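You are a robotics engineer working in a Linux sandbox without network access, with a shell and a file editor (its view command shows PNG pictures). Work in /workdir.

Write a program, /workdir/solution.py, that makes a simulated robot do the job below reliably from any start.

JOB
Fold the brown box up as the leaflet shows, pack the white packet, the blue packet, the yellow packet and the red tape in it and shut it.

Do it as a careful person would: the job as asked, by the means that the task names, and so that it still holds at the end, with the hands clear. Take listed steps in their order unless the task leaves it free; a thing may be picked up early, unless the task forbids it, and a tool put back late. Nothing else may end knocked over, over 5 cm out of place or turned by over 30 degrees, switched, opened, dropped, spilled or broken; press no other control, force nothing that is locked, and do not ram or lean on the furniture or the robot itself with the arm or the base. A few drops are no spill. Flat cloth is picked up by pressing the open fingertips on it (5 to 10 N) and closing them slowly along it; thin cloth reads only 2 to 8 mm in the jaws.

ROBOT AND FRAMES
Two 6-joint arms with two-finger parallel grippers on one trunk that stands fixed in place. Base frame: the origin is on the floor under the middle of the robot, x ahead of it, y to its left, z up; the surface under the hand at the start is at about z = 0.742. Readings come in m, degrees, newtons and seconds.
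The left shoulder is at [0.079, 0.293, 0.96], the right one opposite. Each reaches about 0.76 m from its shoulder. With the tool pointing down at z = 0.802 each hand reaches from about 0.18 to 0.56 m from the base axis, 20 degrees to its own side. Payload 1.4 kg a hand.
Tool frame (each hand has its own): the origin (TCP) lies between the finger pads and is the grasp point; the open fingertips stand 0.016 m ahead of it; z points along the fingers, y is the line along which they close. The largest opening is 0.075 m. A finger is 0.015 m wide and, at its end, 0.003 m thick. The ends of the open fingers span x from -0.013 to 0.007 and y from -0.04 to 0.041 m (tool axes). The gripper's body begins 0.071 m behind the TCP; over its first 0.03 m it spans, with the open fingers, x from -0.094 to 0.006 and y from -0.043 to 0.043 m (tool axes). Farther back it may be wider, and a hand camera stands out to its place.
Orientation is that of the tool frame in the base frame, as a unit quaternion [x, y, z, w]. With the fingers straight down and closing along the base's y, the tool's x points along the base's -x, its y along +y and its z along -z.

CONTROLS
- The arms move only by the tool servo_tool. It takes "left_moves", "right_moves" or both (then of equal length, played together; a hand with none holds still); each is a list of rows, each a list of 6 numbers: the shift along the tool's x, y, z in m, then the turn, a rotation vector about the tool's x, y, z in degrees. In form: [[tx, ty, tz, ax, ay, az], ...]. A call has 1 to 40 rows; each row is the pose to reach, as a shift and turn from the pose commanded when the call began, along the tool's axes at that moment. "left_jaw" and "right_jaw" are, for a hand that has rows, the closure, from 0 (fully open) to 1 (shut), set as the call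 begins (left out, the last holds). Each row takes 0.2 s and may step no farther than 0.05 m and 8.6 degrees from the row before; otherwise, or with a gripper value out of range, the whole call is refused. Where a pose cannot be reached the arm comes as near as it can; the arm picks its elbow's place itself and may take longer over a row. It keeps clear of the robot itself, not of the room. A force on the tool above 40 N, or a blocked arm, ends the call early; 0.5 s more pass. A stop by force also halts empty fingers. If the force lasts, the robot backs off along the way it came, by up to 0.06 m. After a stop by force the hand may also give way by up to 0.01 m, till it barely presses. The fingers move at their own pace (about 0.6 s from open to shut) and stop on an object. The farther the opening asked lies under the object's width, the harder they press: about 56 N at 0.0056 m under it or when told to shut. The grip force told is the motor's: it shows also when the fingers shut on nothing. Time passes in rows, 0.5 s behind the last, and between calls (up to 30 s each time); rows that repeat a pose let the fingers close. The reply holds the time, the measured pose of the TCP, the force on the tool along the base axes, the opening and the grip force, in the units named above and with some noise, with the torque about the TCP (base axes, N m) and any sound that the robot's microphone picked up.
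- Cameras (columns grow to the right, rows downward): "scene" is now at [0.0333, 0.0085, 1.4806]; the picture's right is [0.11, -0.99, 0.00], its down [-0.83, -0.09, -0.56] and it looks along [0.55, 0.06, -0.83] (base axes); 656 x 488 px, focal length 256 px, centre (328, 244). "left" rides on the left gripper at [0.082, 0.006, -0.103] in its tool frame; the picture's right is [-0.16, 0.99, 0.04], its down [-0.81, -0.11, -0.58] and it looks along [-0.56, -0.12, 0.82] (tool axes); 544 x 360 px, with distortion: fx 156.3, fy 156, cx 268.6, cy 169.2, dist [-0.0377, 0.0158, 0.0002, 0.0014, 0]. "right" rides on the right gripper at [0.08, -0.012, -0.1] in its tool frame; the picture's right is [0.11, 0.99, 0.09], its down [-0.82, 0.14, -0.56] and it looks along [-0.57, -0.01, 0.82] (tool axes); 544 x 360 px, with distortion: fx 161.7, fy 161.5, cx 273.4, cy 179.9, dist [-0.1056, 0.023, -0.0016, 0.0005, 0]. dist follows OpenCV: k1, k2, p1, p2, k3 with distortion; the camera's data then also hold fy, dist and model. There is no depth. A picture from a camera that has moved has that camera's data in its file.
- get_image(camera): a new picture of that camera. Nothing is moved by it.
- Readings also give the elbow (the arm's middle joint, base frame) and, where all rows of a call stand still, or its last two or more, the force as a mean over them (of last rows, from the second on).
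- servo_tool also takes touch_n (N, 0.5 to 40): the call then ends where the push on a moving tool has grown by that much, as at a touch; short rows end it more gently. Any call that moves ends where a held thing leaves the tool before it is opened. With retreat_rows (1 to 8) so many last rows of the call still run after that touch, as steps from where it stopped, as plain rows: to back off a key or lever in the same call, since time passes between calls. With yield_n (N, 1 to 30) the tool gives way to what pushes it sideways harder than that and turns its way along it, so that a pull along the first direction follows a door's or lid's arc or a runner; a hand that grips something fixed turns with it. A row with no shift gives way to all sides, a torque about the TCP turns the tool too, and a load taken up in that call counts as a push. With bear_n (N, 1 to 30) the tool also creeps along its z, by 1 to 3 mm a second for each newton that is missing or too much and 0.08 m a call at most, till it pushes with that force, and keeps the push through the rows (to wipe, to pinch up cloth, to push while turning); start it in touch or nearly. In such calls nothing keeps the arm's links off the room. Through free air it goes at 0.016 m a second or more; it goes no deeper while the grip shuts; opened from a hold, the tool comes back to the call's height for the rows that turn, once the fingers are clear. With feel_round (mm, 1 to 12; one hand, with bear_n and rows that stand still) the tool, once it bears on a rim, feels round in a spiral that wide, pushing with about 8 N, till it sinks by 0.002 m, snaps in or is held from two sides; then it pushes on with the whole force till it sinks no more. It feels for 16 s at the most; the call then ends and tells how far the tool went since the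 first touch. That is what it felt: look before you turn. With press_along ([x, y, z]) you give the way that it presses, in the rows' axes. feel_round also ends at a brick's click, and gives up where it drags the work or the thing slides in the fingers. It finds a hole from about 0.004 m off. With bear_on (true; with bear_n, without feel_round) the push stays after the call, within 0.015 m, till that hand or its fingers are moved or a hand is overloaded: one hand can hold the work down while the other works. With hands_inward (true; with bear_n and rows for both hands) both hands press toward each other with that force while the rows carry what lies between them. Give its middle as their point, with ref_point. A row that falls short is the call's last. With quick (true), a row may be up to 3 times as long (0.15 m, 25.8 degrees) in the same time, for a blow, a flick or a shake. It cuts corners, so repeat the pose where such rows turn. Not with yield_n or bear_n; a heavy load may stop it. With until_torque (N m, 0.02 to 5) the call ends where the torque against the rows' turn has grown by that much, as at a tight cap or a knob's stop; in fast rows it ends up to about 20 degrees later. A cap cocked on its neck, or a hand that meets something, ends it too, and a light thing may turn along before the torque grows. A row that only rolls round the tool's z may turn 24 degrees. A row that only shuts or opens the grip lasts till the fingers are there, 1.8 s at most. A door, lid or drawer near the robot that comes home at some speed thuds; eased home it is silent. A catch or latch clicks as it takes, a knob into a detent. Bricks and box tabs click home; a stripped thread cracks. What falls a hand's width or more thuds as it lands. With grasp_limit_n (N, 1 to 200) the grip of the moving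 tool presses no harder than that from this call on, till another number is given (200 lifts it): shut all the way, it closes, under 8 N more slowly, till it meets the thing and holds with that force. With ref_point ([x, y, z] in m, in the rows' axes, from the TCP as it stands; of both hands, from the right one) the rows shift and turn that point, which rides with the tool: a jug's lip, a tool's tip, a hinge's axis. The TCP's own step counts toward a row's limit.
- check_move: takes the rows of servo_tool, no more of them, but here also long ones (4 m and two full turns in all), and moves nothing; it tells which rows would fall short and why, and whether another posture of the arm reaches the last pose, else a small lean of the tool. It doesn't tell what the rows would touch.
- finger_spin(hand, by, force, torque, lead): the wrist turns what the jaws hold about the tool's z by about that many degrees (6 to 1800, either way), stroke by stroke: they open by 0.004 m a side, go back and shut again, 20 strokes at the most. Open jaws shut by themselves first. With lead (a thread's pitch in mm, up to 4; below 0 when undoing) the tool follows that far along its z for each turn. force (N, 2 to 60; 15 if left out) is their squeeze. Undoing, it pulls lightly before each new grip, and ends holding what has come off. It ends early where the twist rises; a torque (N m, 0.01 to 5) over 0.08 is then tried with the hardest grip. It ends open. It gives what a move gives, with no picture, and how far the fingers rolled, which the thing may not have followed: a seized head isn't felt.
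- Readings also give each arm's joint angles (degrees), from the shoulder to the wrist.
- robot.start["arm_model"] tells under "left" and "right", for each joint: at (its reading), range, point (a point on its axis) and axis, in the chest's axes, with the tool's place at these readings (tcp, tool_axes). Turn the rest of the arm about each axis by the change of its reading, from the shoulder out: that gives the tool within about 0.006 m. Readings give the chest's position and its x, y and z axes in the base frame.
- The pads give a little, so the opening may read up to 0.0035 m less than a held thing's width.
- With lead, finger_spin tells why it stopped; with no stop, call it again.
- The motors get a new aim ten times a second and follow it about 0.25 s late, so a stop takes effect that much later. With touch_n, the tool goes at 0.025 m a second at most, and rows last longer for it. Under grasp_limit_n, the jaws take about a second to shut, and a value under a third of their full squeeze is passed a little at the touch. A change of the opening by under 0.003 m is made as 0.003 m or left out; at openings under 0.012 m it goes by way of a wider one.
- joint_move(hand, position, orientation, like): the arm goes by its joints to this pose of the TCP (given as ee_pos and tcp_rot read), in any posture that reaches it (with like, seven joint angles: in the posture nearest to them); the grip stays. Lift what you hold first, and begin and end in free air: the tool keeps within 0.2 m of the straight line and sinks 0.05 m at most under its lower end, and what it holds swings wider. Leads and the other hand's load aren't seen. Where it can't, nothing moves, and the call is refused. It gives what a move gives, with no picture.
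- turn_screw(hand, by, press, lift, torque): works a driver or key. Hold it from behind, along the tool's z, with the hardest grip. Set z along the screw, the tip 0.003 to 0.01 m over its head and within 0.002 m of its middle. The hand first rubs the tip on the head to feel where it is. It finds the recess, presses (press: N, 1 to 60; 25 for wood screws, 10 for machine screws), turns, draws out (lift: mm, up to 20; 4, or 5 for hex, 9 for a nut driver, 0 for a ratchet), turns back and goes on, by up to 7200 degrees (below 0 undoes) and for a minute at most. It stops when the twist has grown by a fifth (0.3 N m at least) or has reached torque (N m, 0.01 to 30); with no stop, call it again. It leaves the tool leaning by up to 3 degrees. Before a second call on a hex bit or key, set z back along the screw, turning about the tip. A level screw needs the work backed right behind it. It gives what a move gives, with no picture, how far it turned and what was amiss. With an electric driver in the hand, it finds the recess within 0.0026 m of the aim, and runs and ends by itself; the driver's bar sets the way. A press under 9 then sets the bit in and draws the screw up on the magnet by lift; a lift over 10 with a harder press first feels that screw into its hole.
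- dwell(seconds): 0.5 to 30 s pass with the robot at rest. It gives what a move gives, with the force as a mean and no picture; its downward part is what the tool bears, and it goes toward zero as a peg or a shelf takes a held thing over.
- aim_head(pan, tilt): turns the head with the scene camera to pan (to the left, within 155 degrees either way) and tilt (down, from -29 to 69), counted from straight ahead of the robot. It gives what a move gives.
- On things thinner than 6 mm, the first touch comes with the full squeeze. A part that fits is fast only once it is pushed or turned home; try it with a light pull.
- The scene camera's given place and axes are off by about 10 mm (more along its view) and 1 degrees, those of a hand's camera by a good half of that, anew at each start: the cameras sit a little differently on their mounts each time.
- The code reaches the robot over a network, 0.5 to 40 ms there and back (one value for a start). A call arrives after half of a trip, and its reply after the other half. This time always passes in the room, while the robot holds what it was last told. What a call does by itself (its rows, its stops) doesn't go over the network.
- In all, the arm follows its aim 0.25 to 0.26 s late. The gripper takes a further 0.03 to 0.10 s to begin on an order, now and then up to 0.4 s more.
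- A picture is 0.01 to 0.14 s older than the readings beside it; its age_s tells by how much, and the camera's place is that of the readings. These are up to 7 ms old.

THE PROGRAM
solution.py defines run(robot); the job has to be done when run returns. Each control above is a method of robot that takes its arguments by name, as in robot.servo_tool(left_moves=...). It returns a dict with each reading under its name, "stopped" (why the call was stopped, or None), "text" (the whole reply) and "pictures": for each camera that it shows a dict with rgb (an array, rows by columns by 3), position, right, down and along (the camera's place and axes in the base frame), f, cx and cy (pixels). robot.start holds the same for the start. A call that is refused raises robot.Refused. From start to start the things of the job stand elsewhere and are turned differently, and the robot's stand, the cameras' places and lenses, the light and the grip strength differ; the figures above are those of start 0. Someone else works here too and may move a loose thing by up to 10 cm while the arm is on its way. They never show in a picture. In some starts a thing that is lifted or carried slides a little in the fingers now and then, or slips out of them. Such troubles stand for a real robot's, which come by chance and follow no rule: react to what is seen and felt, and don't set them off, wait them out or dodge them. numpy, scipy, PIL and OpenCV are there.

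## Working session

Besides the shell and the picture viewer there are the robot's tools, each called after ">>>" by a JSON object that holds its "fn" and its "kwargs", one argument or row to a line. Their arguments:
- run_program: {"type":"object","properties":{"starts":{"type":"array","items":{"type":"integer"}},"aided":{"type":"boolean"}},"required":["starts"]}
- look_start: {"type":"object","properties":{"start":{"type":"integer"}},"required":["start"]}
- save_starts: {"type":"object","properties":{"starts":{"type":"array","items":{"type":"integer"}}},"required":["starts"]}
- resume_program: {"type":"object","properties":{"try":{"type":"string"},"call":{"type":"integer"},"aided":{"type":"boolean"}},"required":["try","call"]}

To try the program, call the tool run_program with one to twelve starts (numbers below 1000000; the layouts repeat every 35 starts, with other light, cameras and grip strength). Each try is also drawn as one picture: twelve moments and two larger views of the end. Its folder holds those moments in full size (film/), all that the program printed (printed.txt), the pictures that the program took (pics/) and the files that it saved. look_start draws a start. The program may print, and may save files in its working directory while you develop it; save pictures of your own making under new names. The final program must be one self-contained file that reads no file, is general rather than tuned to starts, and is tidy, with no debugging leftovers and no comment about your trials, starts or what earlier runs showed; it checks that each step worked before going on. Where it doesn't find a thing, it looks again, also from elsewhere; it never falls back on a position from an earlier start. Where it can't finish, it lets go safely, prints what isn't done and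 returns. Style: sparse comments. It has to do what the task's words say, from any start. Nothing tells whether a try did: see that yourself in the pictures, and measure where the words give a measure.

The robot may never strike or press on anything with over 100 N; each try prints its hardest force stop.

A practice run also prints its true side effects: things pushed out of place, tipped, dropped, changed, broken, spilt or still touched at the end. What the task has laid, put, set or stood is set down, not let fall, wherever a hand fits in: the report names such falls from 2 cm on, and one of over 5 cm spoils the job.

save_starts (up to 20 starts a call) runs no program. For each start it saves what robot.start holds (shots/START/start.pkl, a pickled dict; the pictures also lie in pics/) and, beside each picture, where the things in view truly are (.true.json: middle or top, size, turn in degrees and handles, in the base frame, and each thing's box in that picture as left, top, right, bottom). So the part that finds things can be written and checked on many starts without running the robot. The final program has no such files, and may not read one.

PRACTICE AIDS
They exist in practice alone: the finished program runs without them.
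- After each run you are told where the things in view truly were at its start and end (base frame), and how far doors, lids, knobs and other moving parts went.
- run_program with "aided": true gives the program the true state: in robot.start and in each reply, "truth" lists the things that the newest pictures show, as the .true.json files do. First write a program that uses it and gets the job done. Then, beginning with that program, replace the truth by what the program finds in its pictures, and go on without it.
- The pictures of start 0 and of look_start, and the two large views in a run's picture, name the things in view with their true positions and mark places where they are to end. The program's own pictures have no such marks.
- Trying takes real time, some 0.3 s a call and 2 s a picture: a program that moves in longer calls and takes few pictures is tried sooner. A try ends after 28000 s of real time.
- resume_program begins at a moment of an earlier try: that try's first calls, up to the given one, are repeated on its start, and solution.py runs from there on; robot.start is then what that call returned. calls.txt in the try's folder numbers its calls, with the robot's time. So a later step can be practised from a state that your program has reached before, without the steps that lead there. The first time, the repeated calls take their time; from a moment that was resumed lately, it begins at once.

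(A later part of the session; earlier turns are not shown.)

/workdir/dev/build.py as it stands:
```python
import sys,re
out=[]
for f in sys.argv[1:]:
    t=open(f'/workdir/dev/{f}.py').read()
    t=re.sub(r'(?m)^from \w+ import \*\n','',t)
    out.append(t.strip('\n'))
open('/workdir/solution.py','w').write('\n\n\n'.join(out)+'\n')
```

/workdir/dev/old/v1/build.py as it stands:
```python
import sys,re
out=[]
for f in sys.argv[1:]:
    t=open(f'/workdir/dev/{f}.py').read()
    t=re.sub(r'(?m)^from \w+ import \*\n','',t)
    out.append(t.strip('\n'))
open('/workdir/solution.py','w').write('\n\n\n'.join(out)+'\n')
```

>>> {"fn": "run_program", "kwargs": {
  "starts": [4,21,1,5,9],
  "aided": true
}}

```text
start 4: the program ran to its end; ended at 201 s after 105 calls; force stops 0; side effects: none; picture: runs/077_start4/film.png
truly, at the start (base frame, m): brown box middle [0.393, -0.143, 0.75], turned 168.0 degrees; white packet middle [0.421, 0.098, 0.76], turned -165.0 degrees; brown box inside top [0.392, -0.144, 0.752], turned 168.0 degrees; blue packet middle [0.313, 0.122, 0.759], turned 141.0 degrees; yellow packet middle [0.442, 0.166, 0.759], turned -8.0 degrees; red tape middle [0.593, 0.143, 0.758], turned 104.0 degrees; knurled nut middle [0.405, 0.284, 0.756], turned 139.0 degrees; brown box right side middle [0.278, -0.118, 0.75], turned to 0.0 degrees (shut 90.0, open 0.0); oil bottle middle [0.404, 0.349, 0.787], turned -82.0 degrees; small buffing wheel middle [0.328, 0.301, 0.756], turned -99.0 degrees; brown box right front ear middle [0.304, 0.002, 0.75], turned to -0.0 degrees (shut 90.0, open 0.0); brown box front wall middle [0.418, -0.023, 0.75], turned to -0.0 degrees (shut 90.0, open 0.0); large buffing wheel middle [0.254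, 0.286, 0.756], turned -91.0 degrees; brown box wall top middle [0.424, 0.005, 0.75], turned to -0.0 degrees (shut 90.0, open 0.0); brown box right back ear middle [0.253, -0.237, 0.75], turned to 0.0 degrees (shut 90.0, open 0.0); brown box inner wall middle [0.43, 0.033, 0.75], turned to 0.0 degrees (shut 90.0, open 0.0)
truly, at the end (base frame, m): brown box middle [0.394, -0.143, 0.75], turned 168.0 degrees; white packet middle [0.421, 0.098, 0.76], turned -165.0 degrees; brown box inside top [0.393, -0.145, 0.752], turned 168.0 degrees; blue packet middle [0.313, 0.122, 0.759], turned 141.0 degrees; yellow packet middle [0.442, 0.166, 0.759], turned -8.0 degrees; red tape middle [0.593, 0.143, 0.758], turned 104.0 degrees; brown box lid flap middle [0.32, -0.487, 0.75], turned to 1.0 degrees (shut 90.0, open 0.0); brown box lid middle [0.344, -0.377, 0.75], turned to 0.0 degrees (shut 90.0, open 0.0); brown box right lid wing middle [0.238, -0.358, 0.751], turned to 2.2 degrees (shut 90.0, open 0.0); brown box left lid wing middle [0.448, -0.403, 0.75], turned to 0.3 degrees (shut 90.0, open 0.0); brown box back wall middle [0.368, -0.263, 0.75], turned to -0.0 degrees (shut 90.0, open 0.0); polishing case middle [0.243, 0.525, 0.786], turned -91.0 degrees; brown box right back ear middle [0.254, -0.238, 0.75], turned to 0.0 degrees (shut 90.0, open 0.0); brown box left back ear middle [0.483, -0.287, 0.75], turned to 0.0 degrees (shut 90.0, open 0.0); green polish bar middle [0.433, 0.558, 0.761], turned -97.0 degrees; large buffing wheel middle [0.254, 0.286, 0.756], turned -91.0 degrees
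truly, parts that move: brown box right side turns from 90 (shut) to 0 (open) degrees: 0 at the start, 0 to 10.3 on the way, 0 at the end; brown box right front ear turns from 90 (shut) to 0 (open) degrees: -0 at the start, -0 to 0.2 on the way, 0.2 at the end; brown box front wall turns from 90 (shut) to 0 (open) degrees: -0 at the start, -0 to 0.2 on the way, 0.1 at the end; brown box wall top turns from 90 (shut) to 0 (open) degrees: -0 at the start, -0 to -0 on the way, -0 at the end; brown box right back ear turns from 90 (shut) to 0 (open) degrees: 0 at the start, 0 to 0.1 on the way, 0 at the end; brown box inner wall turns from 90 (shut) to 0 (open) degrees: 0 at the start, 0 to 0 on the way, -0 at the end; brown box back wall turns from 90 (shut) to 0 (open) degrees: -0 at the start, -0.1 to -0 on the way, -0 at the end; brown box left side turns from 90 (shut) to 0 (open) degrees: 0 at the start, 0 to 9.9 on the way, 0 at the end

start 21: the program ran to its end; ended at 203 s after 102 calls; force stops 0; side effects: none; picture: runs/077_start21/film.png
truly, at the start (base frame, m): brown box middle [0.386, -0.063, 0.75], turned 173.0 degrees; white packet middle [0.472, 0.172, 0.759], turned 78.0 degrees; brown box inside top [0.386, -0.065, 0.751], turned 173.0 degrees; blue packet middle [0.594, 0.135, 0.759], turned 65.0 degrees; yellow packet middle [0.4, 0.222, 0.758], turned -19.0 degrees; red tape middle [0.324, 0.18, 0.758], turned 21.0 degrees; brown box right side middle [0.27, -0.05, 0.75], turned to 0.0 degrees (shut 90.0, open 0.0); brown box right back ear middle [0.256, -0.171, 0.75], turned to 0.0 degrees (shut 90.0, open 0.0); brown box inner wall middle [0.407, 0.115, 0.75], turned to 0.0 degrees (shut 90.0, open 0.0); brown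 box wall top middle [0.404, 0.087, 0.75], turned to -0.0 degrees (shut 90.0, open 0.0); brown box right front ear middle [0.284, 0.072, 0.75], turned to -0.0 degrees (shut 90.0, open 0.0); brown box back wall middle [0.373, -0.185, 0.75], turned to -0.0 degrees (shut 90.0, open 0.0); brown box front wall middle [0.4, 0.058, 0.75], turned to -0.0 degrees (shut 90.0, open 0.0); small buffing wheel middle [0.301, 0.381, 0.755], turned -74.0 degrees; knurled nut middle [0.372, 0.382, 0.756], turned 108.0 degrees; large buffing wheel middle [0.226, 0.389, 0.755], turned -97.0 degrees
truly, at the end (base frame, m): brown box middle [0.384, -0.059, 0.75], turned 174.0 degrees; white packet middle [0.472, 0.172, 0.759], turned 78.0 degrees; brown box inside top [0.384, -0.061, 0.751], turned 174.0 degrees; blue packet middle [0.594, 0.135, 0.759], turned 65.0 degrees; yellow packet middle [0.4, 0.222, 0.758], turned -19.0 degrees; red tape middle [0.324, 0.18, 0.758], turned 21.0 degrees; brown box lid flap middle [0.346, -0.408, 0.753], turned to 8.9 degrees (shut 90.0, open 0.0); brown box lid middle [0.358, -0.297, 0.75], turned to 0.0 degrees (shut 90.0, open 0.0); brown box right lid wing middle [0.252, -0.288, 0.753], turned to 9.9 degrees (shut 90.0, open 0.0); brown box left lid wing middle [0.464, -0.312, 0.752], turned to 4.9 degrees (shut 90.0, open 0.0); brown box back wall middle [0.371, -0.18, 0.75], turned to -0.0 degrees (shut 90.0, open 0.0); brown box right back ear middle [0.255, -0.167, 0.753], turned to 0.1 degrees (shut 90.0, open 0.0); polishing case middle [0.211, 0.621, 0.785], turned -91.0 degrees; brown box left back ear middle [0.487, -0.193, 0.75], turned to 0.0 degrees (shut 90.0, open 0.0); large buffing wheel middle [0.226, 0.389, 0.755], turned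 -97.0 degrees; small buffing wheel middle [0.301, 0.381, 0.755], turned -74.0 degrees
truly, parts that move: brown box right side turns from 90 (shut) to 0 (open) degrees: 0 at the start, 0 to 24.4 on the way, 7 at the end; brown box right back ear turns from 90 (shut) to 0 (open) degrees: 0 at the start, 0 to 0.1 on the way, 0.1 at the end; brown box inner wall turns from 90 (shut) to 0 (open) degrees: 0 at the start, 0 to 0 on the way, -0 at the end; brown box wall top turns from 90 (shut) to 0 (open) degrees: -0 at the start, -0 to -0 on the way, -0 at the end; brown box right front ear turns from 90 (shut) to 0 (open) degrees: -0 at the start, -0 to 0.1 on the way, 0.1 at the end; brown box back wall turns from 90 (shut) to 0 (open) degrees: -0 at the start, -0.1 to -0 on the way, -0 at the end; brown box front wall turns from 90 (shut) to 0 (open) degrees: -0 at the start, -0 to 0.1 on the way, 0 at the end; brown box right lid wing turns from 90 (shut) to 0 (open) degrees: 0 at the start, 0 to 30.4 on the way, 9.9 at the end

start 1: the program ran to its end; ended at 200 s after 104 calls; force stops 0; side effects: none; picture: runs/077_start1/film.png
truly, at the start (base frame, m): brown box middle [0.445, -0.045, 0.732], turned 166.0 degrees; white packet middle [0.323, 0.156, 0.741], turned 63.0 degrees; brown box inside top [0.444, -0.047, 0.733], turned 166.0 degrees; blue packet middle [0.549, 0.216, 0.741], turned 174.0 degrees; yellow packet middle [0.647, 0.23, 0.74], turned -1.0 degrees; red tape middle [0.444, 0.2, 0.74], turned 42.0 degrees; polishing case middle [0.203, 0.587, 0.767], turned -92.0 degrees; brown box right side middle [0.331, -0.017, 0.732], turned to 0.0 degrees (shut 90.0, open 0.0); brown box right back ear middle [0.302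, -0.136, 0.732], turned to 0.0 degrees (shut 90.0, open 0.0); white polish bar middle [0.386, 0.57, 0.742], turned -81.0 degrees; small buffing wheel middle [0.371, 0.394, 0.737], turned -57.0 degrees; large buffing wheel middle [0.27, 0.316, 0.737], turned -61.0 degrees; medium buffing wheel middle [0.154, 0.323, 0.737], turned -101.0 degrees; oil bottle middle [0.438, 0.445, 0.768], turned -35.0 degrees; brown polish bar middle [0.432, 0.525, 0.742], turned -63.0 degrees; green polish bar middle [0.39, 0.629, 0.742], turned -93.0 degrees
truly, at the end (base frame, m): brown box middle [0.446, -0.042, 0.732], turned 166.0 degrees; white packet middle [0.323, 0.156, 0.741], turned 63.0 degrees; brown box inside top [0.445, -0.044, 0.733], turned 166.0 degrees; blue packet middle [0.549, 0.216, 0.741], turned 174.0 degrees; yellow packet middle [0.647, 0.23, 0.74], turned -1.0 degrees; red tape middle [0.444, 0.2, 0.74], turned 42.0 degrees; brown box lid flap middle [0.361, -0.384, 0.732], turned to 0.2 degrees (shut 90.0, open 0.0); brown box lid middle [0.388, -0.274, 0.732], turned to 0.0 degrees (shut 90.0, open 0.0); brown box right lid wing middle [0.283, -0.252, 0.735], turned to 9.1 degrees (shut 90.0, open 0.0); brown box left lid wing middle [0.491, -0.304, 0.732], turned to 0.2 degrees (shut 90.0, open 0.0); brown box back wall middle [0.416, -0.161, 0.732], turned to -0.0 degrees (shut 90.0, open 0.0); brown box right back ear middle [0.303, -0.132, 0.732], turned to 0.0 degrees (shut 90.0, open 0.0); brown box left back ear middle [0.53, -0.189, 0.732], turned to 0.1 degrees (shut 90.0, open 0.0); polishing case middle [0.203, 0.587, 0.767], turned -92.0 degrees; white polish bar middle [0.386, 0.57, 0.742], turned -81.0 degrees; small buffing wheel middle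 [0.371, 0.394, 0.737], turned -57.0 degrees
truly, parts that move: brown box right side turns from 90 (shut) to 0 (open) degrees: 0 at the start, 0 to 9.2 on the way, 0.2 at the end; brown box right back ear turns from 90 (shut) to 0 (open) degrees: 0 at the start, 0 to 0 on the way, 0 at the end; brown box right front ear turns from 90 (shut) to 0 (open) degrees: -0 at the start, -0 to -0 on the way, 0 at the end; brown box back wall turns from 90 (shut) to 0 (open) degrees: -0 at the start, -0.1 to -0 on the way, -0 at the end; brown box right lid wing turns from 90 (shut) to 0 (open) degrees: 0 at the start, 0 to 28.6 on the way, 9.1 at the end; brown box front wall turns from 90 (shut) to 0 (open) degrees: -0 at the start, -0 to 0.1 on the way, 0 at the end; brown box lid flap turns from 90 (shut) to 0 (open) degrees: 0 at the start, 0 to 11.6 on the way, 0.2 at the end; brown box inner wall turns from 90 (shut) to 0 (open) degrees: -0 at the start, -0 to -0 on the way, -0 at the end

start 5: the program ran to its end; ended at 181 s after 89 calls; force stops 0; side effects: none; picture: runs/077_start5/film.png
truly, at the start (base frame, m): brown box middle [0.421, -0.077, 0.745], turned 163.0 degrees; white packet middle [0.515, 0.177, 0.754], turned 179.0 degrees; brown box inside top [0.42, -0.079, 0.746], turned 163.0 degrees; blue packet middle [0.367, 0.182, 0.754], turned -46.0 degrees; yellow packet middle [0.616, 0.233, 0.753], turned 89.0 degrees; red tape middle [0.442, 0.253, 0.753], turned -165.0 degrees; brown box right side middle [0.309, -0.043, 0.745], turned to 0.0 degrees (shut 90.0, open 0.0); brown box right back ear middle [0.273, -0.16, 0.745], turned to 0.0 degrees (shut 90.0, open 0.0); brown box right front ear middle [0.344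, 0.074, 0.745], turned to -0.0 degrees (shut 90.0, open 0.0); brown box back wall middle [0.385, -0.194, 0.745], turned to -0.0 degrees (shut 90.0, open 0.0); large buffing wheel middle [0.293, 0.37, 0.75], turned -107.0 degrees; brown box front wall middle [0.456, 0.04, 0.745], turned to -0.0 degrees (shut 90.0, open 0.0); small buffing wheel middle [0.36, 0.387, 0.75], turned -89.0 degrees; knurled nut middle [0.425, 0.366, 0.751], turned 128.0 degrees; brown box right lid wing middle [0.247, -0.278, 0.745], turned to 0.0 degrees (shut 90.0, open 0.0); brown box inner wall middle [0.473, 0.094, 0.745], turned to -0.0 degrees (shut 90.0, open 0.0)
truly, at the end (base frame, m): brown box middle [0.419, -0.074, 0.745], turned 163.0 degrees; white packet middle [0.515, 0.177, 0.754], turned 179.0 degrees; brown box inside top [0.419, -0.076, 0.746], turned 163.0 degrees; blue packet middle [0.367, 0.182, 0.754], turned -46.0 degrees; yellow packet middle [0.616, 0.233, 0.753], turned 89.0 degrees; red tape middle [0.442, 0.253, 0.753], turned -165.0 degrees; brown box lid flap middle [0.313, -0.41, 0.746], turned to 3.0 degrees (shut 90.0, open 0.0); brown box lid middle [0.347, -0.302, 0.745], turned to 0.0 degrees (shut 90.0, open 0.0); brown box right lid wing middle [0.244, -0.274, 0.745], turned to 0.0 degrees (shut 90.0, open 0.0); brown box left lid wing middle [0.448, -0.338, 0.745], turned to 0.1 degrees (shut 90.0, open 0.0); brown box back wall middle [0.382, -0.191, 0.745], turned to -0.0 degrees (shut 90.0, open 0.0); brown box right back ear middle [0.271, -0.155, 0.745], turned to 0.0 degrees (shut 90.0, open 0.0); brown box left back ear middle [0.494, -0.226, 0.745], turned to 0.0 degrees (shut 90.0, open 0.0); polishing case middle [0.26, 0.623, 0.78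], turned -89.0 degrees; medium buffing wheel middle [0.219, 0.392, 0.75], turned -52.0 degrees; large buffing wheel middle [0.293, 0.37, 0.75], turned -107.0 degrees
truly, parts that move: brown box right side turns from 90 (shut) to 0 (open) degrees: 0 at the start, 0 to 8.3 on the way, 0 at the end; brown box right back ear turns from 90 (shut) to 0 (open) degrees: 0 at the start, 0 to 0 on the way, 0 at the end; brown box right front ear turns from 90 (shut) to 0 (open) degrees: -0 at the start, -0 to -0 on the way, 0 at the end; brown box back wall turns from 90 (shut) to 0 (open) degrees: -0 at the start, -0.1 to -0 on the way, -0 at the end; brown box front wall turns from 90 (shut) to 0 (open) degrees: -0 at the start, -0 to 0.2 on the way, 0.2 at the end; brown box right lid wing turns from 90 (shut) to 0 (open) degrees: 0 at the start, 0 to 0 on the way, 0 at the end; brown box inner wall turns from 90 (shut) to 0 (open) degrees: -0 at the start, -0 to -0 on the way, -0 at the end; brown box wall top turns from 90 (shut) to 0 (open) degrees: -0 at the start, -0 to -0 on the way, -0 at the end

start 9: the program ran to its end; ended at 174 s after 86 calls; force stops 0; side effects: none; picture: runs/077_start9/film.png
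truly, at the start (base frame, m): brown box middle [0.476, -0.06, 0.734], turned 167.0 degrees; white packet middle [0.578, 0.224, 0.743], turned 163.0 degrees; brown box inside top [0.475, -0.061, 0.735], turned 167.0 degrees; blue packet middle [0.666, 0.292, 0.743], turned 170.0 degrees; yellow packet middle [0.487, 0.341, 0.742], turned -70.0 degrees; red tape middle [0.345, 0.238, 0.742], turned -138.0 degrees; brown box right side middle [0.362, -0.032, 0.734], turned to 0.0 degrees (shut 90.0, open 0.0); brown box right back ear middle [0.334, -0.151, 0.734], turned to 0.0 degrees (shut 90.0, open 0.0); brown box right front ear middle [0.391, 0.087, 0.734], turned to -0.0 degrees (shut 90.0, open 0.0); brown box back wall middle [0.447, -0.178, 0.734], turned to -0.0 degrees (shut 90.0, open 0.0); brown box right lid wing middle [0.315, -0.271, 0.734], turned to 0.0 degrees (shut 90.0, open 0.0); brown box front wall middle [0.504, 0.059, 0.734], turned to -0.0 degrees (shut 90.0, open 0.0); large buffing wheel middle [0.276, 0.406, 0.739], turned -97.0 degrees; medium buffing wheel middle [0.192, 0.377, 0.739], turned -122.0 degrees; brown box wall top middle [0.511, 0.087, 0.734], turned to -0.0 degrees (shut 90.0, open 0.0); small buffing wheel middle [0.352, 0.439, 0.739], turned -41.0 degrees
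truly, at the end (base frame, m): brown box middle [0.47, -0.054, 0.734], turned 165.0 degrees; white packet middle [0.578, 0.224, 0.743], turned 163.0 degrees; brown box inside top [0.469, -0.056, 0.735], turned 165.0 degrees; blue packet middle [0.666, 0.292, 0.743], turned 170.0 degrees; yellow packet middle [0.487, 0.341, 0.742], turned -70.0 degrees; red tape middle [0.345, 0.238, 0.742], turned -138.0 degrees; brown box lid flap middle [0.378, -0.393, 0.737], turned to 9.5 degrees (shut 90.0, open 0.0); brown box lid middle [0.407, -0.285, 0.734], turned to 0.0 degrees (shut 90.0, open 0.0); brown box right lid wing middle [0.303, -0.26, 0.734], turned to 0.0 degrees (shut 90.0, open 0.0); brown box left lid wing middle [0.51, -0.316, 0.734], turned to 0.3 degrees (shut 90.0, open 0.0); brown box back wall middle [0.438, -0.172, 0.734], turned to -0.0 degrees (shut 90.0, open 0.0); brown box right back ear middle [0.325, -0.141, 0.735], turned to 0.1 degrees (shut 90.0, open 0.0); brown box left back ear middle [0.551, -0.202, 0.737], turned to 0.0 degrees (shut 90.0, open 0.0); large buffing wheel middle [0.276, 0.406, 0.739], turned -97.0 degrees; medium buffing wheel middle [0.192, 0.377, 0.739], turned -122.0 degrees; polishing case middle [0.238, 0.67, 0.769], turned -80.0 degrees
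truly, parts that move: brown box right side turns from 90 (shut) to 0 (open) degrees: 0 at the start, 0 to 9 on the way, 1.3 at the end; brown box right back ear turns from 90 (shut) to 0 (open) degrees: 0 at the start, 0 to 0.1 on the way, 0.1 at the end; brown box right front ear turns from 90 (shut) to 0 (open) degrees: -0 at the start, -0 to 0.1 on the way, 0.1 at the end; brown box back wall turns from 90 (shut) to 0 (open) degrees: -0 at the start, -0.1 to 0.1 on the way, -0 at the end; brown box right lid wing turns from 90 (shut) to 0 (open) degrees: 0 at the start, 0 to 0 on the way, 0 at the end; brown box front wall turns from 90 (shut) to 0 (open) degrees: -0 at the start, -0 to 0.2 on the way, 0.2 at the end; brown box wall top turns from 90 (shut) to 0 (open) degrees: -0 at the start, -0 to -0 on the way, -0 at the end; brown box lid flap turns from 90 (shut) to 0 (open) degrees: 0 at the start, 0 to 29.5 on the way, 9.5 at the end
```

```bash
cd /workdir/runs; for d in 077*; do echo == $d; cat $d/log.txt | cut -c1-260; done | head -330
```

```text
== 077_start1
Ls r S27 s3 L12 0/68.4/16(i-17 dz-2.6 F2) 9/68.0/16(i-18 dz5.3 F3) 10/57.2/14(i-8 dz6.1 F2) 0/51.1/0(i-4 dz11.6 F6) 0/51.1/0(i-5 dz17.1 F5) rest 0
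Lw r S31 s3 L0 0/67.7/12(i-24 dz-2.8 F2) 12/67.0/16(i-25 dz5.9 F4) 0/54.0/0(i-21 dz4.3 F4) 0/50.4/0(i-20 dz10.3 F5) 0/52.2/0(i-20 dz16.5 F4) rest 0
Rs r S27 s3 L0 0/65.5/16(i-17 dz-2.8 F2) 9/65.2/17(i-17 dz5.1 F4) 9/65.2/23(i-17 dz5.2 F5) 0/50.8/0(i-11 dz9.6 F2) 0/50.8/0(i-12 dz15.3 F4) rest 0
Rw r S31 s3 L0 1/65.2/17(i-23 dz-2.9 F4) 12/64.4/17(i-23 dz6.0 F6) 13/59.0/27(i-18 dz6.2 F5) 20/54.0/12(i-13 dz11.9 F5) 29/53.3/7(i-12 dz18.0 F5) rest 9
flap r S27 s0 L0 0/67.0/15(i-26 dz-2.4 F3) 12/66.2/17(i-26 dz5.9 F1) 10/56.2/14(i-15 dz6.1 F0) 0/51.5/0(i-14 dz11.5 F1) 0/51.1/0(i-14 dz17.4 F3) rest 0
DONE 104 199.9
== 077_start21
Ls r S27 s3 L0 0/69.2/14(i-17 dz-2.3 F2) 10/68.6/17(i-18 dz5.8 F5) 9/59.3/11(i-9 dz5.8 F2) 0/51.0/0(i-5 dz10.6 F5) 0/50.7/0(i-4 dz16.0 F4) rest 0
Lw r S31 s3 L0 0/64.7/14(i-23 dz-1.9 F2) 12/64.2/16(i-24 dz6.2 F2) 10/53.6/10(i-15 dz5.7 F2) 19/52.8/6(i-14 dz11.9 F6) 6/50.7/0(i-14 dz16.4 F4) rest 5
Rs r S27 s3 L22 0/65.0/14(i-18 dz-3.2 F3) 9/64.7/16(i-18 dz5.0 F5) 10/55.9/18(i-10 dz5.8 F7) 17/55.6/16(i-10 dz11.7 F7) 24/55.1/14(i-9 dz17.4 F5) rest 7
Rw r S31 s3 L22 1/68.4/15(i-27 dz-3.1 F3) 11/67.9/16(i-26 dz5.0 F5) 12/61.1/17(i-20 dz5.8 F3) 21/55.1/16(i-14 dz12.2 F6) 30/54.1/10(i-13 dz18.4 F5) rest 10
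flap r S27 s0 L0 0/66.8/10(i-25 dz-2.5 F-1) 12/66.0/16(i-26 dz5.8 F3) 12/56.2/14(i-15 dz6.2 F0) 20/54.3/12(i-15 dz11.8 F4) 28/53.6/8(i-15 dz17.2 F2) rest 9
DONE 102 203.2
== 077_start4
Ls r S27 s3 L0 0/68.6/16(i-18 dz-2.8 F2) 10/68.2/17(i-18 dz5.7 F3) 10/68.2/23(i-18 dz5.8 F5) 0/53.0/0(i-14 dz9.8 F2) 0/52.7/0(i-13 dz15.9 F3) rest 0
Lw r S31 s3 L0 0/68.9/12(i-25 dz-2.6 F4) 12/68.3/16(i-25 dz6.3 F3) 0/51.7/0(i-18 dz4.4 F1) 0/51.4/0(i-17 dz10.9 F4) 0/51.2/0(i-18 dz15.8 F5) rest 0
Rs r S27 s3 L0 0/63.6/16(i-16 dz-2.4 F4) 10/63.2/17(i-15 dz6.2 F5) 10/63.1/23(i-15 dz6.2 F3) 0/51.4/0(i-11 dz10.1 F3) 0/51.1/0(i-11 dz15.6 F3) rest 0
Rw r S31 s3 L30 1/59.9/17(i-20 dz-2.8 F1) 10/59.2/16(i-20 dz6.0 F6) 11/54.7/16(i-15 dz6.4 F5) 18/54.1/13(i-15 dz12.0 F3) 2/50.8/0(i-15 dz16.7 F5) rest 2
flap r S27 s0 L0 0/68.6/13(i-25 dz-2.4 F1) 11/67.9/16(i-26 dz5.7 F2) 12/67.8/22(i-26 dz6.3 F1) 1/53.4/0(i-22 dz9.5 F-1) 1/53.0/0(i-23 dz15.9 F2) rest 1
DONE 105 201.1
== 077_start5
Ls r S27 s3 L12 0/68.7/13(i-19 dz-2.6 F3) 10/67.5/18(i-19 dz5.5 F2) 11/58.2/13(i-10 dz5.9 F4) 0/51.0/0(i-5 dz11.3 F6) 0/50.7/0(i-3 dz16.9 F5) rest 0
Lw r S31 s3 L0 1/70.2/16(i-31 dz-2.5 F4) 13/69.6/16(i-31 dz6.3 F6) 0/51.3/0(i-23 dz3.8 F1) 0/51.0/0(i-23 dz10.2 F5) 0/50.7/0(i-23 dz15.2 F5) rest 0
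Rs r S27 s3 L0 0/68.7/16(i-18 dz-3.7 F6) 8/65.4/17(i-17 dz4.7 F4) 8/65.1/24(i-17 dz4.9 F5) 0/50.7/0(i-13 dz9.1 F4) 0/50.4/0(i-13 dz15.0 F4) rest 0
right wing noway
flap r S27 s0 L0 0/66.0/16(i-25 dz-2.5 F1) 12/65.4/17(i-25 dz5.9 F3) 12/65.4/22(i-25 dz5.8 F2) 3/51.0/0(i-17 dz9.9 F-0) 3/50.7/0(i-18 dz16.1 F1) rest 3
DONE 89 181.3
== 077_start9
Ls r S27 s3 L22 0/66.7/13(i-14 dz-1.5 F2) 9/66.1/17(i-14 dz6.2 F5) 9/55.1/15(i-3 dz6.5 F1) 16/54.7/14(i-4 dz12.7 F6) 23/54.3/12(i-4 dz17.9 F5) rest 6
Lw r S31 s3 L0 0/66.7/13(i-21 dz-1.9 F4) 12/66.1/18(i-23 dz6.2 F5) 0/52.1/0(i-6 dz5.8 F3) 0/51.7/0(i-6 dz12.1 F6) 0/51.3/0(i-5 dz17.4 F4) rest 0
Rs r S27 s3 L0 0/65.9/14(i-17 dz-2.7 F4) 9/65.5/19(i-17 dz4.8 F6) 9/65.5/25(i-17 dz5.2 F4) 1/51.3/0(i-12 dz8.9 F2) 1/50.9/0(i-12 dz15.3 F4) rest 1
right wing noway
flap r S27 s0 L0 0/68.4/13(i-25 dz-2.6 F-1) 12/67.8/17(i-26 dz5.7 F2) 12/58.5/12(i-16 dz6.4 F0) 21/55.3/17(i-14 dz11.9 F2) 30/54.3/12(i-14 dz17.7 F3) rest 9
DONE 86 173.7
```

```bash
cd /workdir; ls dev; wc -l dev/*.py; cat dev/b.sh
```

```text
aided.py
arm.py
b.sh
body.py
build.py
carton.py
dbg.py
fold.py
job.py
kin.py
last.sh
layouts.pkl
mall.sh
mock.py
mont.py
old
pack.py
plan.py
rig.py
show.py
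t1.py
t2.py
vis.py
watch.py
x1.py
x2.py
x3.py
   31 dev/aided.py
  121 dev/arm.py
   67 dev/body.py
    7 dev/build.py
  115 dev/carton.py
   77 dev/dbg.py
  291 dev/fold.py
   93 dev/job.py
   87 dev/kin.py
   36 dev/mock.py
    8 dev/mont.py
  161 dev/pack.py
  239 dev/plan.py
  119 dev/rig.py
   15 dev/show.py
   19 dev/t1.py
   11 dev/t2.py
  167 dev/vis.py
   73 dev/watch.py
    6 dev/x1.py
    4 dev/x2.py
   30 dev/x3.py
 1777 total
cd /workdir/dev; python3 build.py kin arm body carton vis rig plan watch fold pack job dbg $@ && python3 -m pyflakes /workdir/solution.py 2>/dev/null | head; python3 -c "import ast;ast.parse(open(\"/workdir/solution.py\").read())"
```

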